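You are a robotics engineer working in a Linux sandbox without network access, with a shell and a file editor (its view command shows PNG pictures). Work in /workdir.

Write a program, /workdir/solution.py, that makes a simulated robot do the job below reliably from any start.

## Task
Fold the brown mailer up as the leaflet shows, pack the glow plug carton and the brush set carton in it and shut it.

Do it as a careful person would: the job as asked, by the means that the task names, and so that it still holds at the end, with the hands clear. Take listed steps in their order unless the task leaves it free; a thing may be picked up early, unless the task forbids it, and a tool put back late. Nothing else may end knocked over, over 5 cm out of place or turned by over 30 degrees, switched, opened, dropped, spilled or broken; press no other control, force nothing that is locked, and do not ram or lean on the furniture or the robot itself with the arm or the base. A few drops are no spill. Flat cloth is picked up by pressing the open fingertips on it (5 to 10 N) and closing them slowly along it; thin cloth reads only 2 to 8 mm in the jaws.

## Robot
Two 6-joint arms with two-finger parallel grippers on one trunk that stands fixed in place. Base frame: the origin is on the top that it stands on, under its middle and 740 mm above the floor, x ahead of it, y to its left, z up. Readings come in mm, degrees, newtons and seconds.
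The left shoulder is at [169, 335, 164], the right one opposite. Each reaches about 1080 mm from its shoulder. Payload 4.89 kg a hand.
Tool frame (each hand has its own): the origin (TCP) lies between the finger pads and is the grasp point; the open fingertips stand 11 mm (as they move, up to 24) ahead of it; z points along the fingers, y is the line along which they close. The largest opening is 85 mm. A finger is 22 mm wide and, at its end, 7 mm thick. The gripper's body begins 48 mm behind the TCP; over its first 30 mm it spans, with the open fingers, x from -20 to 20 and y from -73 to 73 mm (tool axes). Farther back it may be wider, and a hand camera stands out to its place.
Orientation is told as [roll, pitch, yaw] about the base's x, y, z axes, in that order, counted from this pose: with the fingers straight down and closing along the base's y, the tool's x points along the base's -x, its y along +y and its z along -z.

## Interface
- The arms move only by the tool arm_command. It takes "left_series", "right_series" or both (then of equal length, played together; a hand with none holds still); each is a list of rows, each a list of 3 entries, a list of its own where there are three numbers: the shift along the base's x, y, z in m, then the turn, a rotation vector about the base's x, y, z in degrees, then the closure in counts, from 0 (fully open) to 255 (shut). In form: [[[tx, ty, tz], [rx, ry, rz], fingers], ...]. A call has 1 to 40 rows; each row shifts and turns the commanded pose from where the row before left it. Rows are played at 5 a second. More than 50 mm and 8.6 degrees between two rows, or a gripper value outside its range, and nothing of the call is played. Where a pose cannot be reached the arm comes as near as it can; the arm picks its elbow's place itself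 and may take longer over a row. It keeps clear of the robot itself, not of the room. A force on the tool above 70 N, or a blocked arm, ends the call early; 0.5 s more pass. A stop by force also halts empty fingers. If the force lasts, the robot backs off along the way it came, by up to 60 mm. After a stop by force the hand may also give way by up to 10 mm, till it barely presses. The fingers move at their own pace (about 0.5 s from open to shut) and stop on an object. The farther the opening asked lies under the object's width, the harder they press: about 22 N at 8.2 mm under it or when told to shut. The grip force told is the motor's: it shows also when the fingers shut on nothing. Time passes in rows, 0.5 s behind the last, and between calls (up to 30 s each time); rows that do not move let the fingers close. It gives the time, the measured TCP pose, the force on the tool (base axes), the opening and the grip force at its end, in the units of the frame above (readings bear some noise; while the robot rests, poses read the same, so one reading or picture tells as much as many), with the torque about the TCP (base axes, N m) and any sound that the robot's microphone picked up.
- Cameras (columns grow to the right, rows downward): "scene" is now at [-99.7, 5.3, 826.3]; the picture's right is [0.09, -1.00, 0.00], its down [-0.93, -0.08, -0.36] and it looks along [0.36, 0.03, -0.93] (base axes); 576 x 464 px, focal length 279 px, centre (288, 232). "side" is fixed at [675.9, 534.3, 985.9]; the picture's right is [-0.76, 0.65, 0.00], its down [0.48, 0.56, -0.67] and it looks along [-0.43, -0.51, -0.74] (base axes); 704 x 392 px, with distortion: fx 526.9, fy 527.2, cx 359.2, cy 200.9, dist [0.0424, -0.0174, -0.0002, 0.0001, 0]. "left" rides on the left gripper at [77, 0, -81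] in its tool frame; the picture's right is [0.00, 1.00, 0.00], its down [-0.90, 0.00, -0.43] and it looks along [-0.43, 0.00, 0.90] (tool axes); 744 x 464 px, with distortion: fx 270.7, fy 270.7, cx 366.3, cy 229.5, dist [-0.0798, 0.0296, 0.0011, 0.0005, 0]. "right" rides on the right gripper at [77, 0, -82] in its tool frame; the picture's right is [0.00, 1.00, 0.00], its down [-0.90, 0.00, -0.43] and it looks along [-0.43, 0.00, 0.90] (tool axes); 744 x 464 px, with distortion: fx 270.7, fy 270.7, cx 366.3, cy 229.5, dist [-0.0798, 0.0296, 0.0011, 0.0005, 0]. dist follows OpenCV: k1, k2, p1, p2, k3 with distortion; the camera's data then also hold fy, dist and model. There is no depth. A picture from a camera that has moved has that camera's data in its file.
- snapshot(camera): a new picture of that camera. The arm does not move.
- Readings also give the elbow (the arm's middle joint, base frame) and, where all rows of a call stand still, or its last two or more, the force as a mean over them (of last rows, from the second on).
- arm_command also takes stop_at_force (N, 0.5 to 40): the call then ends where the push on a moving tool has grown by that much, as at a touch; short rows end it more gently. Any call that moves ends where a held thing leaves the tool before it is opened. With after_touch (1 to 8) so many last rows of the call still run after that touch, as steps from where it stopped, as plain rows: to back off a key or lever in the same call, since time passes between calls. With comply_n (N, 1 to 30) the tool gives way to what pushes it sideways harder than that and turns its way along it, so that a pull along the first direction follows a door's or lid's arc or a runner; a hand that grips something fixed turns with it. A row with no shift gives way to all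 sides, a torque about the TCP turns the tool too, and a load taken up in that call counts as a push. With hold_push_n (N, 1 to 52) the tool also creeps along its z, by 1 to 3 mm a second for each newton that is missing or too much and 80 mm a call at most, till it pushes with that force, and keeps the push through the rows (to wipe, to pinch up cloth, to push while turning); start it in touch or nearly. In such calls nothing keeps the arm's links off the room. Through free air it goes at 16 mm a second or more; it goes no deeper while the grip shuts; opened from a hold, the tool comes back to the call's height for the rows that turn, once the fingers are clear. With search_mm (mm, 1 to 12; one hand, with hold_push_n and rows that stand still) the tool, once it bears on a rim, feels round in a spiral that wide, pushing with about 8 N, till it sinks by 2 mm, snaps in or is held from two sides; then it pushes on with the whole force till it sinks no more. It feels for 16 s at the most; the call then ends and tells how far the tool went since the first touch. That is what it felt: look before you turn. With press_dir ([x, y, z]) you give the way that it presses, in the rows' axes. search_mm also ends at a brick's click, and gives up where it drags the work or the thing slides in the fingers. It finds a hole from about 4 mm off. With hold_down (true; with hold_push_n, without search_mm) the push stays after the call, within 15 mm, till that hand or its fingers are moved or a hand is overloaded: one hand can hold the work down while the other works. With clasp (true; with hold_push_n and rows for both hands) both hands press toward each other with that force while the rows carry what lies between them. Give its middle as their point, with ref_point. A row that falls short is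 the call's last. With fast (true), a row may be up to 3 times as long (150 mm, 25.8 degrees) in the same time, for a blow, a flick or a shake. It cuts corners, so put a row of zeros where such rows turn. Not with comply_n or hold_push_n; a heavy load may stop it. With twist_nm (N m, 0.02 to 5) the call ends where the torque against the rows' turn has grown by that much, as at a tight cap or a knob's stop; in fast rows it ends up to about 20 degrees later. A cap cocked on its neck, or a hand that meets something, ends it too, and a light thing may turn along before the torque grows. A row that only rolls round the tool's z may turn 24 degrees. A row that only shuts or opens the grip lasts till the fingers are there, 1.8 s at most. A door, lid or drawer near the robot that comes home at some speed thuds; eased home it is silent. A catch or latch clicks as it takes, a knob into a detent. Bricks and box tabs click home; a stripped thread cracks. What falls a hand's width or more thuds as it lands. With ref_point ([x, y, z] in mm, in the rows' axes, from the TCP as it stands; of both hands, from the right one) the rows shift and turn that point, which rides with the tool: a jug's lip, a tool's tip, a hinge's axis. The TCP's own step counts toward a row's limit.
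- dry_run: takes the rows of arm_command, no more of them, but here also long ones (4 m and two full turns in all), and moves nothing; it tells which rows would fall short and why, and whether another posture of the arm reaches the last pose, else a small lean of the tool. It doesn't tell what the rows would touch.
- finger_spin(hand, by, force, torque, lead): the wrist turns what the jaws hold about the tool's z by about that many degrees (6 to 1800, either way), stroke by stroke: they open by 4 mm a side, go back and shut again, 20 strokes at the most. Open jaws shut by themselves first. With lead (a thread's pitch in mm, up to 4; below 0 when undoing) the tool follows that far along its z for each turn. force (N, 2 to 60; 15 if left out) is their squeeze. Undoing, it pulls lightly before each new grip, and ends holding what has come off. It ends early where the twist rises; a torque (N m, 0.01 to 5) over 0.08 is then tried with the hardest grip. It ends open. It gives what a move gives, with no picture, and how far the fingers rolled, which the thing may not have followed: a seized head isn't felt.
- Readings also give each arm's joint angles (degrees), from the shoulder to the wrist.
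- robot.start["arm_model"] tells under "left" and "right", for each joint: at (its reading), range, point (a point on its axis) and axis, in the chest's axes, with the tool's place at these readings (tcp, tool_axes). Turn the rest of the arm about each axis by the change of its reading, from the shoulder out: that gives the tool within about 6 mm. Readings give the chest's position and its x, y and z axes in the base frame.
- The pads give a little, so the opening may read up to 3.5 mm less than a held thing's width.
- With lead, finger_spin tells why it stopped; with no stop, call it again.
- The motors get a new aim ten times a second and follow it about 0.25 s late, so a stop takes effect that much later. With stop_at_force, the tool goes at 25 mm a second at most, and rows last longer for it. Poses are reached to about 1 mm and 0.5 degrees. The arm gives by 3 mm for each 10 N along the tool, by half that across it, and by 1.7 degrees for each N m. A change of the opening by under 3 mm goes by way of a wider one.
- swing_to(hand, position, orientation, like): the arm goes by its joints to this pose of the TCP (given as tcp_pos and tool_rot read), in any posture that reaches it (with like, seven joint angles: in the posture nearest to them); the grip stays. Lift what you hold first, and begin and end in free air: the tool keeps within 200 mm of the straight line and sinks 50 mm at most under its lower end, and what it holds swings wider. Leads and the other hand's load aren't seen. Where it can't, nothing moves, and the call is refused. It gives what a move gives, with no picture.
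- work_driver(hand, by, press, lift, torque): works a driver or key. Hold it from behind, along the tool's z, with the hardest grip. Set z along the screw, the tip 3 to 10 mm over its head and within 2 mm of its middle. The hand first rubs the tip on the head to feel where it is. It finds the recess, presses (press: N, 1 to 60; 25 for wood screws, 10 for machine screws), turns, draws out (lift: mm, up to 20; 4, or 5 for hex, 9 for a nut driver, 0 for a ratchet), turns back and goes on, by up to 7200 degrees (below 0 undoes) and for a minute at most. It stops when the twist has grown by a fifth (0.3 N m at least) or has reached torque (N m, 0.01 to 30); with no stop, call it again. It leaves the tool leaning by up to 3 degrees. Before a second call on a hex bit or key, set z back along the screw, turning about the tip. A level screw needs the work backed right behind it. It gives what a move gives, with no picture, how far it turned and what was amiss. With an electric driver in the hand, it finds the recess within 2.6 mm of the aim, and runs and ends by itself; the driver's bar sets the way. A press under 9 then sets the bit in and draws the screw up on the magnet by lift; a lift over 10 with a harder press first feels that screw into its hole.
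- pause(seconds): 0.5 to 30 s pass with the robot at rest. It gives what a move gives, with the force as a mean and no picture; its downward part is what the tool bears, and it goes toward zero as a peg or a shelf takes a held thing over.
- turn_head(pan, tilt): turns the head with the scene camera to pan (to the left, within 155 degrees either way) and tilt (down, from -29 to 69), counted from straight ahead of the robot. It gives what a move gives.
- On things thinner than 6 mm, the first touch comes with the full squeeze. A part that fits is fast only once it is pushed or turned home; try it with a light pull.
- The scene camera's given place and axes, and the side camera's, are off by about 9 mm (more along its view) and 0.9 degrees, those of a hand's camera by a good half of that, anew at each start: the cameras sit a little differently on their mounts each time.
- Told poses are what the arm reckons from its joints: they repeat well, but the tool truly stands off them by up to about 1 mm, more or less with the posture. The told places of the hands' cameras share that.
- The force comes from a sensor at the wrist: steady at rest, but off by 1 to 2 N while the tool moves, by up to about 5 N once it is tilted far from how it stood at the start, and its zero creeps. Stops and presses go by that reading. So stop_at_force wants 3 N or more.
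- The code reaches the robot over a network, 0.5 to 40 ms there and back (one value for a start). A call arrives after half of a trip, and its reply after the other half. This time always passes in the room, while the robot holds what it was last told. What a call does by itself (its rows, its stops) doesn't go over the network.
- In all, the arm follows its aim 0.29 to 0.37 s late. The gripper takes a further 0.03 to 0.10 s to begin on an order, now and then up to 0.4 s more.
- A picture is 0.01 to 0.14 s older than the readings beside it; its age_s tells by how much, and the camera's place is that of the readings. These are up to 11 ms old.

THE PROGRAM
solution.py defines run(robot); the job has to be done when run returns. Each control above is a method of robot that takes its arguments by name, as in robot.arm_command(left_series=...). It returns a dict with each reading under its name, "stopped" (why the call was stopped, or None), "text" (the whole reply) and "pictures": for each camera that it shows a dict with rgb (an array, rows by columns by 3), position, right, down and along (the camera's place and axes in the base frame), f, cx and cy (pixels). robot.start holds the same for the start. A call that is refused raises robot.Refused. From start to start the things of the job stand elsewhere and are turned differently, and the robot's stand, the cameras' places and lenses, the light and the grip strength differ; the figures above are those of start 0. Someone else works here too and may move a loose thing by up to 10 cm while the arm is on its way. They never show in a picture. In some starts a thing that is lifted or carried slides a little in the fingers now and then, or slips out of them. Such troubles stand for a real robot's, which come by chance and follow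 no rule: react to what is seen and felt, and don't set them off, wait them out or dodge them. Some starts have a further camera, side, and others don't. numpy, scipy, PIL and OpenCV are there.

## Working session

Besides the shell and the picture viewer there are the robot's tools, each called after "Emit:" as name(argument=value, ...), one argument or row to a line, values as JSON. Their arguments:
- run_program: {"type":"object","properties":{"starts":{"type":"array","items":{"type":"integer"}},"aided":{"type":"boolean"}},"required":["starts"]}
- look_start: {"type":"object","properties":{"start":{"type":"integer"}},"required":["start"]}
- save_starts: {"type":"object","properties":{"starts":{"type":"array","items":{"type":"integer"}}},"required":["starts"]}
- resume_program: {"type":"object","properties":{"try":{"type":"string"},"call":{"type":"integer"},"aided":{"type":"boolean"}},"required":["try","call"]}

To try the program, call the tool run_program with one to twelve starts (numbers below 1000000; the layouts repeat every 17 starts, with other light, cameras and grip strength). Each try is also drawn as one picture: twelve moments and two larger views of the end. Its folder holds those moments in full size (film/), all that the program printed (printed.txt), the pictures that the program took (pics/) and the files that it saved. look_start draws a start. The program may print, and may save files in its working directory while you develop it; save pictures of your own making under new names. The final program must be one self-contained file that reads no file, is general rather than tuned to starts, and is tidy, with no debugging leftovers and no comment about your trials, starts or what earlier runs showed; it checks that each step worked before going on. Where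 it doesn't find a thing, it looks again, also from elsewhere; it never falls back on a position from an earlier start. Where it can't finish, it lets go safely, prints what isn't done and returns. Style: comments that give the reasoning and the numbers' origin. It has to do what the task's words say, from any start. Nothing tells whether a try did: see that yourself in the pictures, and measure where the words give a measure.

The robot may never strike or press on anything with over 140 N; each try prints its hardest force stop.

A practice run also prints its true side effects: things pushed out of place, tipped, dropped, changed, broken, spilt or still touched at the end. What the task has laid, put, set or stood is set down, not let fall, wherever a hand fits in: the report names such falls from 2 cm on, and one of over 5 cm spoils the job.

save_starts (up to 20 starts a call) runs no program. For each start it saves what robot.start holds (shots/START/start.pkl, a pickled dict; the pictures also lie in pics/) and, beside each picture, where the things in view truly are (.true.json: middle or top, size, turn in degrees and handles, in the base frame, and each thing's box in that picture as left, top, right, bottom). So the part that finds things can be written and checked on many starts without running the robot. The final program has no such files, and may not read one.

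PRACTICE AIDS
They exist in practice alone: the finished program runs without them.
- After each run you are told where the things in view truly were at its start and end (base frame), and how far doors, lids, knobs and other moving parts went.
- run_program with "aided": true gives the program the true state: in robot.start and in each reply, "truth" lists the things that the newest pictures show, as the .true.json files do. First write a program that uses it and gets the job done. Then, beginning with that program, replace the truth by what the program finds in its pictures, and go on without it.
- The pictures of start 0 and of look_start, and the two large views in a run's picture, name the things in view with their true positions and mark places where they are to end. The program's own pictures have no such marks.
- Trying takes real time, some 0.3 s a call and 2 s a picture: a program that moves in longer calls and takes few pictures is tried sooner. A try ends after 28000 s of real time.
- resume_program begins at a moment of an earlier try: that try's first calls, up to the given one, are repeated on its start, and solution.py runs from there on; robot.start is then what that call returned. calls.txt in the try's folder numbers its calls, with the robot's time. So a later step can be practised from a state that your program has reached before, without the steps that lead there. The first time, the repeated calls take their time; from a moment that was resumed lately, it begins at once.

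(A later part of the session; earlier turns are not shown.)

View /workdir/runs/091_start209/film.png

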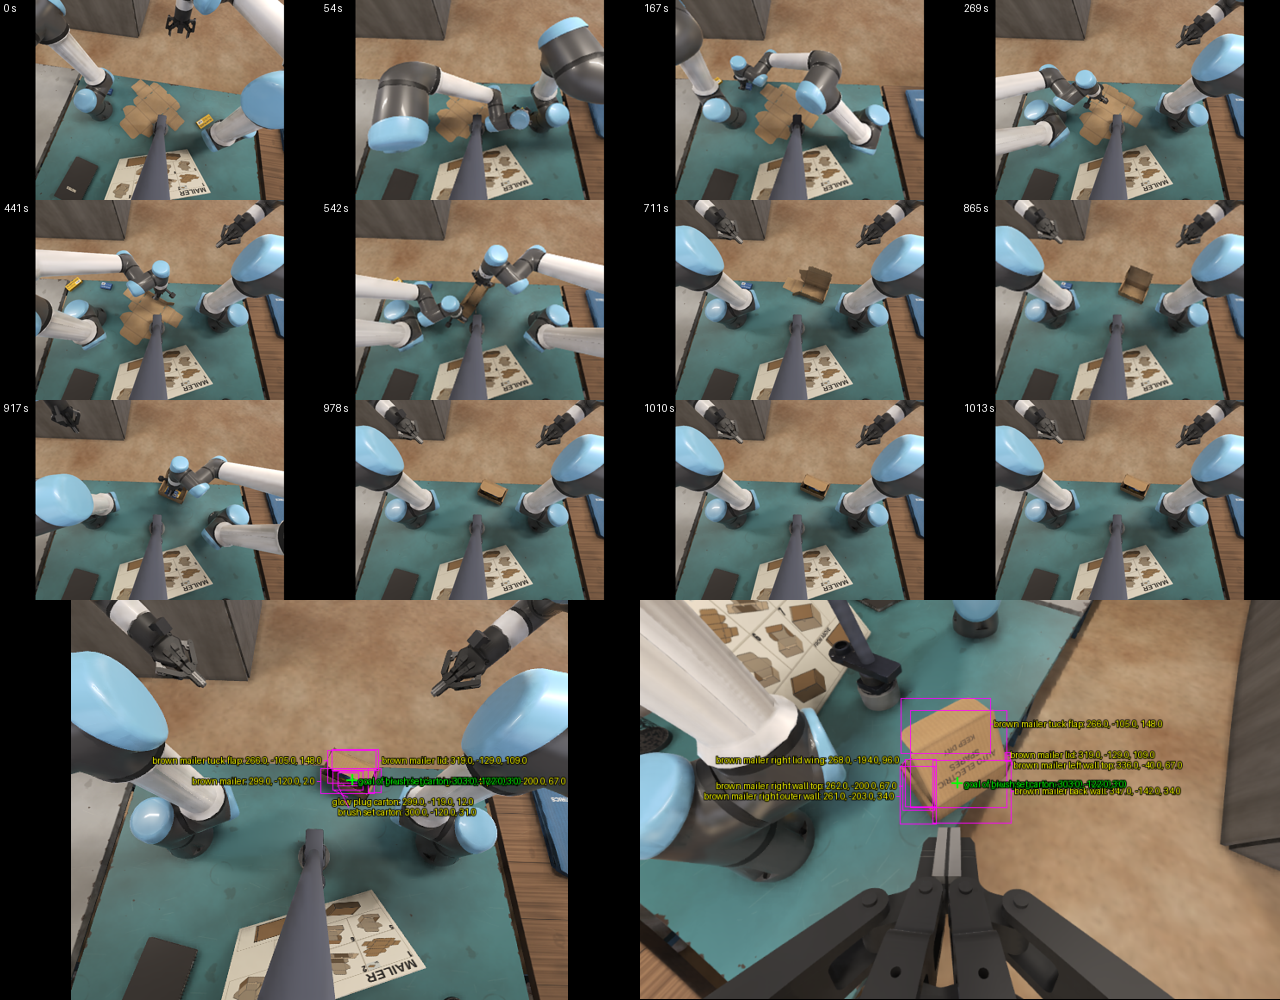

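```bash
cd /workdir; grep -H -E "leant|blocked" runs/08[4-6]_*/log.txt runs/091_*/log.txt | cut -c1-230; echo; for r in runs/091_start*; do echo == $r; awk '/^shut_needs/{f=1} f' $r/log.txt | grep -E " [lr][0-9]+ tip" | sed -n '9,13p' | cut -c1-150; done
```

```text
runs/084_start21/log.txt:#198 393s l6 tip[ -1.5 -65.2  25.1] F[0.2 2.3 0.5] w3.3 oF[ 0.4 -2.7 -2.8] el110 j7 -160 the left forearm leant on something, up to 8 N
runs/084_start21/log.txt:#199 394s l1 tip[ -1.7 -65.2  24.2] F[-0.2  2.2  0.3] w3.3 oF[ 0.4 -2.3 -2.5] el110 j7 -160 the left forearm leant on something, up to 5 N
runs/084_start21/log.txt:#200 396s l5 tip[-14.  -60.2  92.9] F[ 0.2  0.1 -0.1] w29.9 oF[ 0.4 -2.3 -2.8] el105 j7 -159 the left forearm leant on something, up to 5 N
runs/084_start22/log.txt:#282 531s l9 tip[-55.7  25.8  24.9] F[-0.1 -0.5  0.7] w2.8 oF[-0.3  0.7  0. ] el125 j7 31 the left forearm leant on something, up to 6 N
runs/084_start22/log.txt:#283 534s l15 tip[-81.9  -7.8  26.2] F[-1.1  0.1  1.3] w2.8 oF[-0.2  0.6  0.1] el126 j7 -60 the left forearm leant on something, up to 12 N
runs/084_start29/log.txt:#200 381s r21 tip[ 106.5 -164.1  133.6] F[-2.6 -1.6  0.7] w0.0 oF[-0.8  0.9  1.1] el83 j7 -53 the right wrist leant on something, up to 69 N | hardest press of base, trunk or arm so far: 65 N | stopped in 
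runs/084_start29/log.txt:#201 382s l1 tip[-52.2  50.5   6.2] F[ 3.5  2.4 23.9] w3.0 oF[-2.6 -1.5  0.5] el138 j7 28 the right wrist leant on something, up to 10 N | hardest press of base, trunk or arm so far: 65 N
runs/084_start29/log.txt:Trying again: the right arm was stopped: stopped in row 21 (right hand): the arm was blocked (hand on something outside); the commanded pose is now the measured one
runs/084_start29/log.txt:#203 384s r6 tip[ 103.4 -236.1  185.3] F[-2.1 -1.8 -0.1] w0.0 oF[ 4.5  5.1 29.2] el71 j7 -58 the right wrist leant on something, up to 8 N | hardest press of base, trunk or arm so far: 65 N
runs/085_start24/log.txt:#323 771s r27 tip[-121.8  169.9   26.1] F[ 2.1 -3.4 -0.6] w3.1 oF[ 1.3 -1.6 -0.8] el143 j7 -5 the right forearm leant on something, up to 4 N
runs/085_start24/log.txt:#324 772s r1 tip[-121.9  169.6   25.6] F[ 0.7 -3.3  0.9] w3.1 oF[ 1.9 -1.6 -0.4] el144 j7 -4 the right forearm leant on something, up to 8 N
runs/085_start24/log.txt:#325 774s r5 tip[-122.4  170.7   94.7] F[ 0.2 -0.2 -0.3] w30.1 oF[ 1.2 -2.  -0.4] el138 j7 -4 the right forearm leant on something, up to 9 N
runs/085_start28/log.txt:#218 439s l7 tip[-54.3  51.1  13.1] F[-0.2 -1.3 -0.3] w2.9 oF[-1.3  0.2  0.2] el129 j7 17 the left forearm leant on something, up to 6 N
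runs/086_start105/log.txt:#198 507s l16 tip[107.6   9.6 259.1] F[-0.3 -0.1 -0.6] w0.0 oF[-2.3 -2.3 28.8] el125 j7 -24 the left upper arm leant on something, up to 12 N
runs/086_start105/log.txt:#200 511s r6 tip[  -2.6 -205.2   85.6] F[-0.6  0.2 -1. ] w84.8 oF[-0.6  0.1 -0.1] el128 j7 -85 the left upper arm leant on something, up to 12 N
runs/091_start204/log.txt:#24 48s l22 tip[ 43.1 381.8 111.2] F[ 0.7  0.2 -1.4] w76.2 oF[-0.5 -0.6  0.1] el97 j7 7 stopped in row 22 (left hand): the arm was blocked (arm near the robot's body)
runs/091_start207/log.txt:#185 446s l16 tip[106.7  10.5 259.1] F[ 0.7  0.2 -1. ] w0.0 oF[-3.1 -2.4 31.2] el125 j7 -25 the left upper arm leant on something, up to 15 N
runs/091_start207/log.txt:#187 450s r6 tip[  -2.2 -206.8   84.7] F[-0.1 -0.2  0. ] w85.2 oF[ 0.2  0.4 -0.2] el128 j7 -84 the left upper arm leant on something, up to 14 N
runs/091_start209/log.txt:#72 117s l32 tip[ 203.1 -538.2   44.4] F[ 0.2  0.  -2.3] w52.2 oF[0.  0.  0.1] el143 j7 99 the right upper arm leant on something, up to 7 N

== runs/091_start204
#405 802s r29 tip[-26.7   0.8  88.8] F[2.2 2.2 2.8] w38.5 oF[-1.5  0.6 21.1] el138 j7 -22 
#406 804s r9 tip[-31.9   0.   85.5] F[ 0.4  0.1 -0.7] w41.4 oF[0.2 0.4 1.7] el138 j7 -22 stopped in row 4 (right hand): the held thing left the tool
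#407 805s l1 tip[ 4.8 94.4 65.7] F[-3.5  3.1 22.3] w0.0 oF[ 0.6  0.6 -0.6] el126 j7 -73 
#408 807s r9 tip[-49.    0.6  59.4] F[3.3 0.1 4.1] w40.0 oF[-2.4  2.6 22.1] el140 j7 -19 
#410 816s r6 tip[-49.5   0.2 102.7] F[ 0.6  0.4 -0.6] w39.2 oF[-2.4  2.5 22.4] el136 j7 -19 
== runs/091_start205
#385 763s l28 tip[-26.5   0.5  89.1] F[-0.6 -1.4  5.1] w39.6 oF[ 0.1 -0.3 22.1] el115 j7 -45 
#386 764s l9 tip[-29.9   1.3  85.6] F[-0.4  0.   0.1] w38.9 oF[ 0.5 -0.7  2.5] el115 j7 -45 stopped in row 3 (left hand): the held thing left the tool
#387 765s r1 tip[  5.6 -94.   67.1] F[-0.7  1.9 23.5] w0.0 oF[-0.1 -0.5 -0.3] el149 j7 -72 
#388 768s l9 tip[-49.5  -0.4  59.4] F[0.8 1.3 5.5] w39.2 oF[-0.7  1.8 23.8] el118 j7 -43 
#390 776s l6 tip[-49.5  -0.4 103.3] F[-0.2 -0.6  0. ] w38.9 oF[-0.5  1.4 23.4] el115 j7 -44 
== runs/091_start206
#414 828s l28 tip[-28.9  -0.4  87.6] F[2.5 1.1 0. ] w40.8 oF[ 0.2 -2.8 21.8] el148 j7 -90 
#415 831s l9 tip[-50.5  -0.1  59.6] F[-0.5  2.9  4.6] w39.1 oF[ 0.2 -2.1 21.2] el153 j7 -90 
#417 839s l6 tip[-51.5  -0.3 103.6] F[ 1.   1.2 -1.3] w39.1 oF[ 0.1 -2.1 21. ] el148 j7 -90 
#419 845s l28 tip[ 10.8 136.  319.6] F[ 0.3 -0.2 -4.1] w0.0 oF[ 0.3 -2.6 20.7] el99 j7 24 
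#420 847s r3 tip[   3.5 -122.1  161.4] F[-0.  -0.9 -0.8] w0.0 oF[ 0.7 -0.1 -4.3] el118 j7 -24 
== runs/091_start207
#415 911s r28 tip[-27.2  -0.4  87. ] F[-0.1 -0.6 -0.2] w38.8 oF[-0.2  0.3  2.2] el150 j7 -98 stopped in row 28 (right hand): the held thing left the t
#416 912s l1 tip[ 4.8 93.4 66. ] F[-1.  -1.3 21.6] w0.0 oF[ 0.3 -0.6 -0.2] el125 j7 -11 
#417 912s r1 tip[-27.3  -0.3  87.3] F[ 1.3 -0.6  0.8] w38.8 oF[-1.1 -1.2 21.6] el149 j7 -98 
#418 915s r9 tip[-49.6   0.2  59.2] F[ 1.4 -1.1  6.3] w39.2 oF[ 0.6 -0.6 21.7] el154 j7 -99 
#420 923s r6 tip[-50.3   0.4 103. ] F[ 0.2 -0.5 -0.8] w38.8 oF[ 0.3 -0.9 22. ] el149 j7 -99 
== runs/091_start208
#391 782s r28 tip[-27.2   0.4  90.9] F[-0.7  0.9  1.6] w40.8 oF[-0.5  0.7  2.3] el138 j7 -23 stopped in row 28 (right hand): the held thing left the t
#392 783s l1 tip[ 4.6 95.4 67.4] F[-0.1  1.1  3. ] w0.0 oF[-0.5  1.6  2.2] el126 j7 -72 stopped in row 1 (right hand): the held thing left the tool
#393 784s r2 tip[-27.5  -0.4  88.2] F[-2.3  1.7  1.6] w39.9 oF[ 0.3 -0.1  1.3] el138 j7 -23 stopped in row 2 (right hand): the held thing left the too
#394 785s r1 tip[-27.6  -0.4  88.3] F[-1.5  1.8  2.1] w39.9 oF[0.1 0.1 1.1] el138 j7 -23 
#395 788s r9 tip[-49.8   0.5  59.8] F[0.3 0.3 6.1] w39.9 oF[ 0.5 -0.3  0.8] el140 j7 -20 
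== runs/091_start209
#506 958s r28 tip[-22.9   0.7 100. ] F[0.9 0.2 2.5] w40.7 oF[0.4 1.2 3.5] el136 j7 -16 stopped in row 28 (right hand): the held thing left the tool
#507 959s l1 tip[ 5.5 95.3 66.8] F[0.2 0.8 2.8] w0.0 oF[ 1.7 -1.6  1.5] el125 j7 -77 stopped in row 1 (right hand): the held thing left the tool
#508 960s r3 tip[-25.6   0.6  98.3] F[ 5.4 -7.1 31.7] w42.9 oF[-0.3  0.7  2. ] el136 j7 -16 
#509 962s r9 tip[-36.1   3.4  96.8] F[-1.3 -0.3  3.2] w38.5 oF[0.5 0.4 1. ] el136 j7 -11 stopped in row 8 (right hand): the force on the tool passed i
#511 964s l6 tip[  5.  120.  153.1] F[0.3 0.5 0.7] w0.0 oF[-1.  -0.2  3.2] el120 j7 -81 
== runs/091_start211
#493 1098s r28 tip[-26.5   0.4  90.2] F[-0.6  0.2  0.3] w39.2 oF[-0.1  1.1  1.2] el135 j7 13 stopped in row 28 (right hand): the held thing left the t
#494 1099s l1 tip[ 5.1 94.1 66.8] F[-1.3  2.5 18.8] w0.0 oF[-0.5  0.6  0.6] el125 j7 -86 
#495 1100s r2 tip[-27.3   0.3  87.9] F[0.  1.2 3.5] w39.6 oF[-1.1  2.4 18.7] el135 j7 12 
#496 1102s r9 tip[-49.6  -0.2  59.3] F[ 0.8 -1.1  7. ] w40.0 oF[-1.3  2.  18.6] el136 j7 16 
#498 1111s r6 tip[-49.6   0.  102.9] F[-1.1  0.2 -0.1] w38.8 oF[-1.2  2.1 18.6] el132 j7 15 
== runs/091_start213
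#439 898s l29 tip[-28.8  -0.5  87.1] F[0.6 0.5 0.4] w39.6 oF[-0.6  0.  19.3] el135 j7 14 
#440 901s l9 tip[-50.2  -0.2  59.6] F[3.4 0.4 6.3] w40.0 oF[-1.   0.1 19. ] el136 j7 17 
#442 909s l6 tip[-50.9  -0.4 102.6] F[ 0.8  0.1 -0.8] w39.2 oF[-0.6  0.4 19.4] el133 j7 17 
#444 914s l21 tip[307.3   0.7 321. ] F[-2.  -0.3  0.3] w0.0 oF[-1.4 -0.5 19.7] el99 j7 24 
#445 916s r3 tip[   1.5 -121.5  162.4] F[-0.5 -0.1 -1.2] w0.0 oF[-1.7  0.5  0. ] el120 j7 -89 
== runs/091_start214
#386 755s l28 tip[-22.1  -0.6 100. ] F[-1.9  0.1  0.9] w39.6 oF[ 0.3 -1.   2.4] el134 j7 10 stopped in row 28 (left hand): the held thing left the too
#387 756s r1 tip[  5.5 -94.5  66.3] F[ 0.1 -1.3 22. ] w0.0 oF[-1.9 -0.3  1.2] el123 j7 -90 
#388 757s l3 tip[-26.2  -0.5  88. ] F[1.  1.1 3.3] w40.0 oF[ 0.2 -1.  21.9] el134 j7 11 
#389 760s l9 tip[-48.6  -0.2  59.5] F[2.6 0.5 3.6] w39.6 oF[ 0.2 -1.  21.8] el136 j7 14 
#391 768s l6 tip[-49.    0.4 102.5] F[ 0.2 -0.3 -1.9] w39.2 oF[-0.3 -1.2 21.8] el132 j7 14 
== runs/091_start215
#382 748s l28 tip[-19.4   0.1 106.4] F[-1.8  1.4  2.6] w42.4 oF[ 1.7 -1.3  2.8] el112 j7 -45 stopped in row 27 (left hand): the held thing left the to
#383 749s r1 tip[  5.9 -93.9  66.9] F[-0.1  4.2 21.9] w0.0 oF[0.9 0.8 2.8] el149 j7 -74 
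#384 750s l4 tip[-26.4  -0.3  87.1] F[2.5 0.2 2.5] w39.2 oF[ 0.3 -1.7  3.1] el115 j7 -43 stopped in row 4 (left hand): the held thing left the tool
#385 751s r1 tip[  5.9 -94.3  66.8] F[ 0.7 -1.3 21.4] w0.0 oF[2.  0.1 2.1] el149 j7 -74 
#386 752s l1 tip[-27.2  -0.5  87.6] F[ 2.3 -0.1  2.4] w39.2 oF[ 0.8 -1.2 21.4] el115 j7 -43 
== runs/091_start216
#435 864s l28 tip[-26.7   0.7  91.1] F[-2.3 -0.   1.3] w39.1 oF[ 0.2 -1.4  2.5] el135 j7 -38 stopped in row 28 (left hand): the held thing left the to
#436 864s r1 tip[  5.2 -94.6  65.7] F[-2.9 -4.1 25.4] w0.0 oF[-3.3  1.1  1.9] el126 j7 -67 
#437 866s l2 tip[-26.7  -0.1  88.4] F[-2.9  3.7  5.5] w40.3 oF[-2.4 -4.  25.6] el135 j7 -39 
#438 868s l9 tip[-48.7  -0.5  59.5] F[ 1.  -0.4  3.8] w39.1 oF[-2.3 -3.9 25.5] el138 j7 -36 
#440 877s l6 tip[-49.1   0.1 103.5] F[-0.6 -0.4  0.2] w38.8 oF[-1.9 -3.6 25.3] el134 j7 -36 
== runs/091_start218
#448 942s l28 tip[-21.5   0.8 100.1] F[-2.1  0.5  2. ] w38.9 oF[ 0.8 -2.2  2.2] el147 j7 -91 stopped in row 28 (left hand): the held thing left the to
#449 943s r1 tip[  4.6 -94.   66. ] F[-2.6 -4.2 20. ] w0.0 oF[-2.1  0.9  1.7] el121 j7 -23 
#450 944s l3 tip[-26.    0.2  88.4] F[0.5 1.  4. ] w40.3 oF[-3. -4. 20.] el149 j7 -91 
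#451 947s l9 tip[-47.9  -0.6  59.2] F[ 2.1 -1.   5.6] w38.9 oF[-2.7 -3.7 20.5] el153 j7 -91 
#453 955s l6 tip[-48.7  -0.7 102. ] F[ 0.8 -0.  -1.1] w38.5 oF[-2.  -3.  19.8] el149 j7 -91 
```

```bash
cd /workdir; awk '/^#15[0-9] /{f=1} /^#21[5-9] /{f=0} f' runs/091_start207/log.txt | grep -v "dry_run ok" | cut -c1-200; echo; awk '/^#2[0-9] /{f=1} /^#4[0-9] /{f=0} f' runs/091_start204/log.txt | cut -c1-200;  echo; awk '/^#19[0-9] /{f=1} /^#29[0-9] /{f=0} f' runs/091_start216/log.txt | grep -v "dry_run ok"| cut -c1-160
```

```text
#151 365s r24 tip[-51.8  26.   90.1] F[-0.   0.2  0.4] w38.0 oF[-1.1  0.7  0. ] el105 j7 -20 
#152 scene 
#153 left 
#154 370s r9 tip[-54.2  25.5  25.7] F[0.1 0.8 2.4] w2.8 oF[-1.2  0.5 -0.5] el108 j7 -20 
#155 376s r29 tip[102.9  73.9  26.1] F[0.5 0.3 0.3] w2.8 oF[-0.8  0.5 -0.6] el115 j7 124 
#156 377s r1 tip[102.6  73.8  25.4] F[0.1 0.3 1. ] w2.8 oF[-1.2  0.1 -0.3] el115 j7 124 
#157 379s r5 tip[101.   72.1  96. ] F[-0.   0.8  0.2] w30.0 oF[-1.6  0.2 -0.1] el110 j7 124 
#159 384s r18 tip[-293.9  428.7  319.4] F[-0.3 -1.6 -1.4] w0.0 oF[-1.5  1.1 -0.5] el99 j7 24 
#160 scene 
#161 left 
#162 right 
#162 look front=93 tuck=31 fe+=-35 fe-=-35 at[126. 128.  40.] err[0. 0.] 0.0
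#162 saved 162
back_needs Way(margin=np.float64(14.535002692939969), hand='left', s=1, option=(-205, 90)) [126.  127.9  39.9]
#164 393s r29 tip[   0.6 -206.2  102.8] F[-0.  -0.4  0.2] w71.6 oF[ 0.4 -1.7 -0.3] el126 j7 -85 
#165 scene 
#166 left 
#167 397s r5 tip[  -0.2 -206.5   17.8] F[ 0.1 -0.2  0.5] w71.6 oF[-0.1 -1.2 -0.5] el132 j7 -85 
#168 399s r5 tip[   0.2 -206.4    3.4] F[-1.1 -0.   8.1] w72.0 oF[-0.  -1.9  0.1] el132 j7 -85 
#169 400s r5 tip[   0.6 -206.5    3.2] F[-2.  -0.7 13.7] w73.2 oF[ 0.4 -1.7 -0.1] el132 j7 -85 
#170 402s r6 tip[   0.2 -206.6    2.8] F[-2.4 -0.4 21.7] w74.4 oF[ 0.1 -1.3 -0.5] el133 j7 -85 
#171 404s r6 tip[   0.2 -206.4    2.5] F[-3.3 -0.9 28.3] w75.6 oF[ 0.2 -1.2 -0.5] el133 j7 -85 
#172 406s r5 tip[   0.5 -206.3    2.4] F[-3.4 -1.1 31. ] w75.6 oF[ 0.2 -1.  -0.4] el132 j7 -85 
#174 410s l19 tip[283.3   0.6  79.5] F[ 0.1 -1.  -1.3] w47.6 oF[-2.9 -0.6 32.5] el133 j7 -69 
#175 413s l9 tip[235.9   0.8  25.9] F[ 3.5  3.2 10.4] w3.2 oF[-2.8 -0.5 32.6] el142 j7 -66 
#176 417s l17 tip[-24.9   0.6 183.4] F[ 1.  -0.5 -0.2] w3.2 oF[-2.9  0.1 32.4] el128 j7 19 
#177 pause {'seconds': 3}
#178 422s l6 tip[127.4   0.8 182.2] F[-0.3 -0.3 -1.5] w3.2 oF[-2.7  0.3 32.7] el135 j7 -28 
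#179 424s l5 tip[127.    0.5 252.9] F[ 0.4 -0.5 -0.4] w30.0 oF[-3.1  0.2 32.6] el126 j7 -27 
#181 426s l6 tip[261.9  10.3 250.4] F[-0.4  0.2 -0.3] w0.0 oF[-3.   0.3 32.4] el124 j7 -54 
#182 428s l3 tip[261.6   9.9 130.5] F[-0.3 -0.2 -1.1] w0.0 oF[-2.8  0.  32.8] el140 j7 -54 
#183 435s l34 tip[ 9.5  8.1 29.4] F[17.3  7.7 47.4] w0.0 oF[-3.1 -0.4 30.9] el152 j7 -2 
#184 pause {'seconds': 6}
#185 446s l16 tip[106.7  10.5 259.1] F[ 0.7  0.2 -1. ] w0.0 oF[-3.1 -2.4 31.2] el125 j7 -25 the left upper arm leant on something, up to 15 N
Trying again: the left arm finds no way to where it should go
#187 450s r6 tip[  -2.2 -206.8   84.7] F[-0.1 -0.2  0. ] w85.2 oF[ 0.2  0.4 -0.2] el128 j7 -84 the left upper arm leant on something, up to 14 N
#189 456s r29 tip[ -66.2 -508.5  319.6] F[ 1.6  0.8 -1.5] w0.0 oF[ 0.3  0.  -0.5] el99 j7 24 
#191 460s r12 tip[-433.8 -746.2  356.5] F[-0.4  0.2 -0.1] w0.0 oF[ 0.   0.  -1.2] el101 j7 -1 
#193 463s r10 tip[-722.3 -563.5  356. ] F[-0.6  0.   0.1] w0.0 oF[ 0.6 -0.2 -1.1] el101 j7 -2 
#195 468s r17 tip[ -68.  -507.2  320.1] F[ 1.4  0.7 -1.3] w0.0 oF[ 0.4 -1.1 -0.1] el99 j7 24 
#197 471s r12 tip[-433.9 -746.6  356.1] F[-0.   0.1  0. ] w0.0 oF[ 0.8 -0.8 -0.8] el101 j7 -2 
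#199 475s r10 tip[-722.1 -562.8  356.2] F[-0.3 -0.1 -0.1] w0.0 oF[ 0.5 -0.  -1.3] el101 j7 -1 
#201 479s r10 tip[-434.3 -746.5  356.4] F[-0.4 -0.  -0.2] w0.0 oF[ 0.5 -0.4 -1.2] el101 j7 -1 
#203 482s r10 tip[-722.1 -562.9  355.9] F[-0.3 -0.3 -0.1] w0.0 oF[-0.3 -0.2 -0.9] el102 j7 -1 
#205 487s r17 tip[ -66.8 -509.2  319.7] F[ 1.1  1.  -1.6] w0.0 oF[ 0.1 -0.3 -0.5] el99 j7 24 
#207 490s r12 tip[-433.2 -745.7  356.3] F[-0.2  0.1 -0.1] w0.0 oF[-0.1 -0.7 -1. ] el101 j7 -1 
#209 494s r10 tip[-722.9 -563.6  356.5] F[-0.4  0.   0.1] w0.0 oF[-0.5 -0.5 -1.1] el101 j7 -2 
#211 499s r17 tip[ -65.5 -507.5  319.5] F[ 1.3  1.  -1.6] w0.0 oF[ 0.2 -0.8 -1.2] el99 j7 24 
#212 scene 
#213 left 
#214 right 
#214 look front=80 back=93 tuck=8 fe+=-36 be+=-33 fe-=-35 be-=-32 at[128. 125.  40.] err[0. 0.] 0.0
#214 saved 214
#214 next_wall done 1088s
side_needs Way(margin=np.float64(11.960903011864588), hand='right', s=-1, option=()) [128.3 125.4  39.5]

#20 scene 
#20 look  at[276.  48. 170.] err[0. 0.] 0.0
#20 saved 20
grasp glow plug carton [ 170.  -323.5  -65.3] left [ -66.5 -767.7  380. ] (180, -30) 2.0021088266911136
#21 dry_run ok
#22 43s r17 tip[193.5 863.6 356.8] F[-0.9 -0.4 -0.3] w0.0 oF[-0.   0.8 -0.2] el101 j7 -1 
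#23 dry_run ok
#24 48s l22 tip[ 43.1 381.8 111.2] F[ 0.7  0.2 -1.4] w76.2 oF[-0.5 -0.6  0.1] el97 j7 7 stopped in row 22 (left hand): the arm was blocked (arm near the robot's body)
#25 dry_run ok
#26 56s l24 tip[ -77.5 -275.3  321.9] F[ 0.7  0.8 -0.6] w0.0 oF[-0.6 -0.3 -0.6] el98 j7 24 
#27 dry_run ok
#28 62s r26 tip[ -5.3 446.7  56.3] F[0.8 0.1 0.5] w0.0 oF[ 0.5 -0.1 -0.4] el148 j7 -20 
#29 dry_run ok
nudge glow plug carton [ 170.  -323.5  -65.3] right [-34.3  74.5   0. ]
#30 65s r13 tip[ 34.6 389.5  55. ] F[ 1.   0.2 -0.9] w0.0 oF[ 0.9 -0.  -0.6] el146 j7 -7 
#31 dry_run ok
#32 70s r18 tip[-185.8  324.5  320.3] F[ 1.   0.4 -0.9] w0.0 oF[ 0.1  1.3 -0.1] el99 j7 24 
#33 scene 
#34 left 
#35 right 
grasp glow plug carton [ 136.  -266.4  -60.1] left [ -66.5 -767.7  380. ] (180, 0) 20.625712574847995
#36 dry_run ok
#37 74s r17 tip[192.9 862.1 356.8] F[-0.6  0.1 -0.1] w0.0 oF[ 0.   0.5 -0.1] el101 j7 -1 
#38 dry_run ok
#39 79s l19 tip[ 81.7 333.8  58.3] F[ 0.2  0.1 -0.5] w76.2 oF[-0.5 -0.4 -0.5] el86 j7 12 

#190 left 
#191 right 
#191 look front=79 back=93 fe+=-31 be+=-33 fe-=-32 be-=-36 at[226.  61.  61.] err[0. 0.] 0.0
#191 saved 191
#191 next_wall done 799s
slide Way(margin=np.float64(25.0), hand='right', s=1, option=(26,)) [[226.0, 61.0, 61.0], [234.0, 72.0, 40.0]]
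#193 386s r15 tip[-71.9  26.8  88.8] F[-0.3  0.1  0.5] w38.0 oF[ 2.3 -1.1 -2.2] el134 j7 86 
#194 scene 
#195 left 
#196 391s r9 tip[-59.3  26.4  24.3] F[-0.8 -0.1  1.4] w2.7 oF[ 2.2 -0.9 -2.2] el136 j7 86 
#197 393s r4 tip[-32.3  44.2  24.4] F[0.1 0.  0.5] w2.7 oF[ 2.  -0.6 -2.5] el130 j7 112 
#198 394s r1 tip[-32.2  44.2  24.4] F[-0.   0.1  0.5] w2.7 oF[ 2.1 -0.8 -2.5] el130 j7 112 
#199 396s r5 tip[-45.2  49.1  93.2] F[-0.1 -0.   0.2] w30.0 oF[ 2.7 -0.8 -1.5] el128 j7 113 
#201 399s r15 tip[-235.2 -329.   319.9] F[-1.  -1.9  1.2] w0.0 oF[ 2.2 -1.1 -2.6] el99 j7 24 
#202 scene 
#203 left 
#204 right 
#204 look front=79 back=92 tuck=7 fe+=-31 be+=-37 fe-=-30 be-=-36 at[234.  72.  40.] err[0. 0.] 0.0
#204 saved 204
side_needs Way(margin=np.float64(25.0), hand='right', s=-1, option=()) [234.   71.6  40. ]
#206 407s l19 tip[-90.   50.2 130.1] F[ 0.3  0.2 -0.6] w31.9 oF[-0.2 -2.2  1.3] el131 j7 8 
#207 scene 
#208 right 
#209 410s l7 tip[-53.8  49.4   7.6] F[ 0.1 -0.3 -0.3] w31.9 oF[-0.5 -2.   1.7] el144 j7 2 
#210 412s l1 tip[-53.8  49.4   6.8] F[ 0.1 -0.7  0.2] w2.7 oF[-0.7 -2.   1.7] el144 j7 2 
#211 413s l4 tip[-53.7  49.2   6.7] F[ 0.3  7.7 27.9] w2.7 oF[-0.5 -2.1  1.9] el144 j7 2 
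#213 418s r19 tip[ 102.4 -156.7   68.3] F[-0.1 -3.6  1.1] w0.0 oF[ 0.1  5.6 22.5] el109 j7 -40 
#214 419s r2 tip[102.7 -99.2  29. ] F[-0.3 -3.4  1.2] w0.0 oF[-0.3  7.3 29.7] el113 j7 -32 
#215 423s r18 tip[ 24.6 -57.2  15.8] F[-1.1 -2.4  1.1] w0.0 oF[ 0.   5.5 26.8] el140 j7 -11 
#216 pause {'seconds': 6}
#217 432s r7 tip[  -0.5 -157.6   74. ] F[-0.7 -1.9  0.9] w0.0 oF[-0.   4.3 22.2] el141 j7 -34 
#219 435s r12 tip[-108.8 -136.4   90.1] F[ 0.3 -1.   0.6] w0.0 oF[-0.1  2.7 21.2] el146 j7 -23 
#220 436s r2 tip[-100.  -106.6   27.5] F[ 0.1 -1.5  0.9] w0.0 oF[-0.1  4.6 26. ] el150 j7 -16 
#221 440s r17 tip[-22.2 -58.9  26.9] F[ 0.6 -1.9  0.3] w0.0 oF[ 0.3  3.4 25. ] el138 j7 -4 
#222 pause {'seconds': 6}
#223 449s r7 tip[ -28.9 -140.7   89.5] F[-0.2 -1.4  0.5] w0.0 oF[-0.1  0.8 16.5] el136 j7 -18 
#224 451s l7 tip[-53.7  51.1  13. ] F[ 0.5 -0.2 -1. ] w2.7 oF[-0.5 -1.3  0.9] el149 j7 2 
#226 454s r11 tip[ -20.1 -251.3  108.4] F[-0.4 -1.1  0.5] w0.0 oF[ 0.4 -0.1 -0.6] el129 j7 -31 
#227 456s r7 tip[ -19.1 -227.6   11.8] F[ 0.5 -9.   0.9] w0.0 oF[0.  7.7 0.4] el137 j7 -27 
#228 458s l7 tip[-54.2  51.5   9.3] F[ 0.6 17.9 43.1] w2.7 oF[ -0.4 -11.    1.7] el143 j7 2 
#229 461s r11 tip[ -20.  -116.1   94.5] F[-0.1 -1.4  0.6] w30.0 oF[ 0.1 15.3 40.9] el132 j7 -10 
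#230 464s r10 tip[-19.3 -85.   51. ] F[-0.1 -0.6  0.3] w30.0 oF[ 0.5 13.7 40.6] el131 j7 3 
#231 466s r8 tip[ 30.9 -79.7  26.8] F[-1.2  0.3  0.5] w33.8 oF[-0.5 12.7 40. ] el142 j7 7 
#232 469s r9 tip[ 31.8 -86.1  30.7] F[-1.4  3.8  0.1] w3.0 oF[ 0.1 10.4 38.9] el142 j7 6 
#233 471s r5 tip[ 29.5 -86.2  25.2] F[-13.5   1.7  30. ] w2.7 oF[ 0.4  9.1 35.5] el143 j7 6 
#234 472s r3 tip[ 29.  -86.2  23.6] F[-15.6   2.4  42.5] w2.7 oF[ 0.1  9.9 38.9] el143 j7 6 
#235 473s r3 tip[ 30.2 -86.5  19.7] F[-11.9   0.9  46.4] w3.0 oF[-0.5  9.8 36.8] el143 j7 6 
clicks 0
#236 476s r7 tip[-12.2 -86.9 100.7] F[-0.7 -0.1  0.1] w30.0 oF[-0.   8.1 35.8] el125 j7 6 
Trying again: the side wall did not click home
#238 478s r6 tip[-21.8 -86.9 191.1] F[-0.2 -0.2  0.3] w42.2 oF[ 0.3  7.5 37.4] el118 j7 6 
#240 481s l6 tip[-53.7  49.5  86.3] F[ 0.1  0.2 -0.7] w30.0 oF[0.1 0.  0.1] el137 j7 2 
#242 485s r17 tip[-113.7 -395.3  320. ] F[-0.1 -2.8  1.4] w0.0 oF[-0.1  0.2 -0.8] el99 j7 24 
#244 490s l20 tip[277.   70.6 320.1] F[ 2.3 -0.4 -2.8] w0.0 oF[-0.2 -2.3  1.4] el99 j7 24 
#245 scene 
#246 left 
#247 right 
#247 look front=90 back=92 fe+=-31 be+=-36 fe-=90 be-=91 t-=-29 i-=38 at[235.  71.  40.] err[0. 0.] 0.0
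#247 saved 247
slide Way(margin=np.float64(25.0), hand='left', s=1, option=(26,)) [[235.0, 71.0, 40.0], [270.0, -108.0, -20.0]]
#249 501s l20 tip[-53.8  26.   91. ] F[ 0.   0.4 -0.2] w38.0 oF[ 0.1 -2.8  1.4] el134 j7 1 
#250 scene 
#251 right 
#252 506s l9 tip[-53.1  25.7  25.4] F[-0.2  0.3 -0.2] w2.7 oF[-0.2 -2.6  1.2] el139 j7 1 
#253 509s l13 tip[-92.3 -99.6  26.1] F[-0.   0.4 -0.5] w2.7 oF[-0.1 -2.9  1.2] el119 j7 -55 
#254 510s l1 tip[-92.3 -99.5  26. ] F[-0.2  0.4 -0.4] w2.7 oF[-0.2 -2.9  1.1] el119 j7 -55 
#255 512s l5 tip[-91.9 -99.4  95.7] F[ 0.1  0.3 -0.9] w30.0 oF[-0.3 -2.7  1. ] el115 j7 -55 
#257 518s l27 tip[275.3  70.2 319.1] F[ 2.   0.5 -2.5] w0.0 oF[-0.2 -3.1  0.9] el99 j7 24 
#258 scene 
#259 left 
#260 right 
#260 look front=90 back=91 tuck=9 fe+=-32 be+=-35 fe-=90 be-=88 t-=-26 i-=37 at[ 271. -106.  -21.] err[0. 0.] 0.0
#260 saved 260
side_needs Way(margin=np.float64(24.938786322348534), hand='left', s=1, option=()) [ 270.8 -105.6  -20.6]
#262 526s r21 tip[-90.4 -50.3 131.1] F[0.9 0.  0.5] w31.9 oF[ 1.1  2.  -2.4] el137 j7 -24 
#263 scene 
#264 left 
#265 530s r7 tip[-54.4 -51.    9. ] F[1.4 0.1 0.9] w31.9 oF[ 1.3  2.1 -2.4] el149 j7 -31 
#266 531s r1 tip[-54.4 -51.    8.2] F[1.1 0.2 0.6] w2.7 oF[ 1.3  1.8 -2.4] el149 j7 -31 
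#267 533s r4 tip[-54.3 -50.8   8.1] F[-3.5 -8.6 31.7] w2.7 oF[ 1.2  2.  -2. ] el149 j7 -31 
#269 537s l18 tip[101.8 157.1  69.4] F[ 1.9  2.7 -1.8] w0.0 oF[-2.9 -6.8 27.2] el125 j7 -19 
#270 538s l2 tip[102.1 100.3  29.6] F[ 1.3  2.8 -1.7] w0.0 oF[-4.2 -7.8 33. ] el125 j7 -7 
#271 542s l18 tip[23.9 57.3 16.3] F[ 0.5  3.6 -0.6] w0.0 oF[-2.1 -7.1 28.1] el142 j7 19 
#272 pause {'seconds': 6}
#273 551s l7 tip[  0.1 157.6  74. ] F[ 1.5  2.  -1.2] w0.0 oF[-2.  -5.9 28.5] el151 j7 -3 
#275 554s l12 tip[-111.3  133.9   91.4] F[ 0.7  2.  -1.7] w0.0 oF[-1.1 -4.2 24.6] el150 j7 11 
#276 555s l2 tip[-101.5  104.8   28.2] F[ 0.8  2.3 -1.1] w0.0 oF[-2.2 -5.  28.8] el151 j7 17 
#277 560s l17 tip[-23.3  58.6  28. ] F[ 1.3  3.  -1. ] w0.0 oF[ 0.4 -2.1 21.6] el138 j7 21 
#278 pause {'seconds': 6}
#279 568s l7 tip[-30.2 140.4  90.1] F[ 1.1  1.5 -1.3] w0.0 oF[-0.8 -2.8 26.2] el141 j7 8 
#280 570s r7 tip[-54.  -51.4  14.1] F[ 0.2 -0.3  0.4] w2.7 oF[ 0.9  1.6 -1. ] el155 j7 -35 
#282 573s l11 tip[-19.5 251.6 108.6] F[-0.   1.3 -0.6] w0.0 oF[ 0.4 -0.2  0.3] el139 j7 -10 
#283 575s l7 tip[-20.2 226.3  11. ] F[ 0.1  4.8 -0.7] w0.0 oF[-0.  -3.   0.2] el146 j7 -5 
#284 578s r7 tip[-54.2 -49.9   7.2] F[-3.9 -9.3 33.5] w2.7 oF[-0.4  3.4 -0.9] el149 j7 -30 
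#285 580s l11 tip[-19.8 116.5  94.3] F[ 0.6  2.8 -0.1] w30.0 oF[-2.1 -5.6 27.6] el134 j7 14 
#286 583s l10 tip[-19.7  83.7  52.6] F[ 0.7 -2.3  3.2] w30.4 oF[-2.7 -6.9 30.7] el128 j7 25 
#287 586s l8 tip[31.  79.8 26.7] F[-1.  -0.2  2.7] w34.6 oF[-3.2 -7.5 34.7] el134 j7 29 
#288 588s l9 tip[32.  88.2 29.7] F[ 1.5  3.9 -3.2] w9.5 oF[-1.9 -4.4 30.5] el135 j7 28 
#289 591s l5 tip[32.6 87.9 25.5] F[-2.   9.5 31.5] w9.5 oF[-0.5 -4.8 28.1] el135 j7 28 heard: click, click
```

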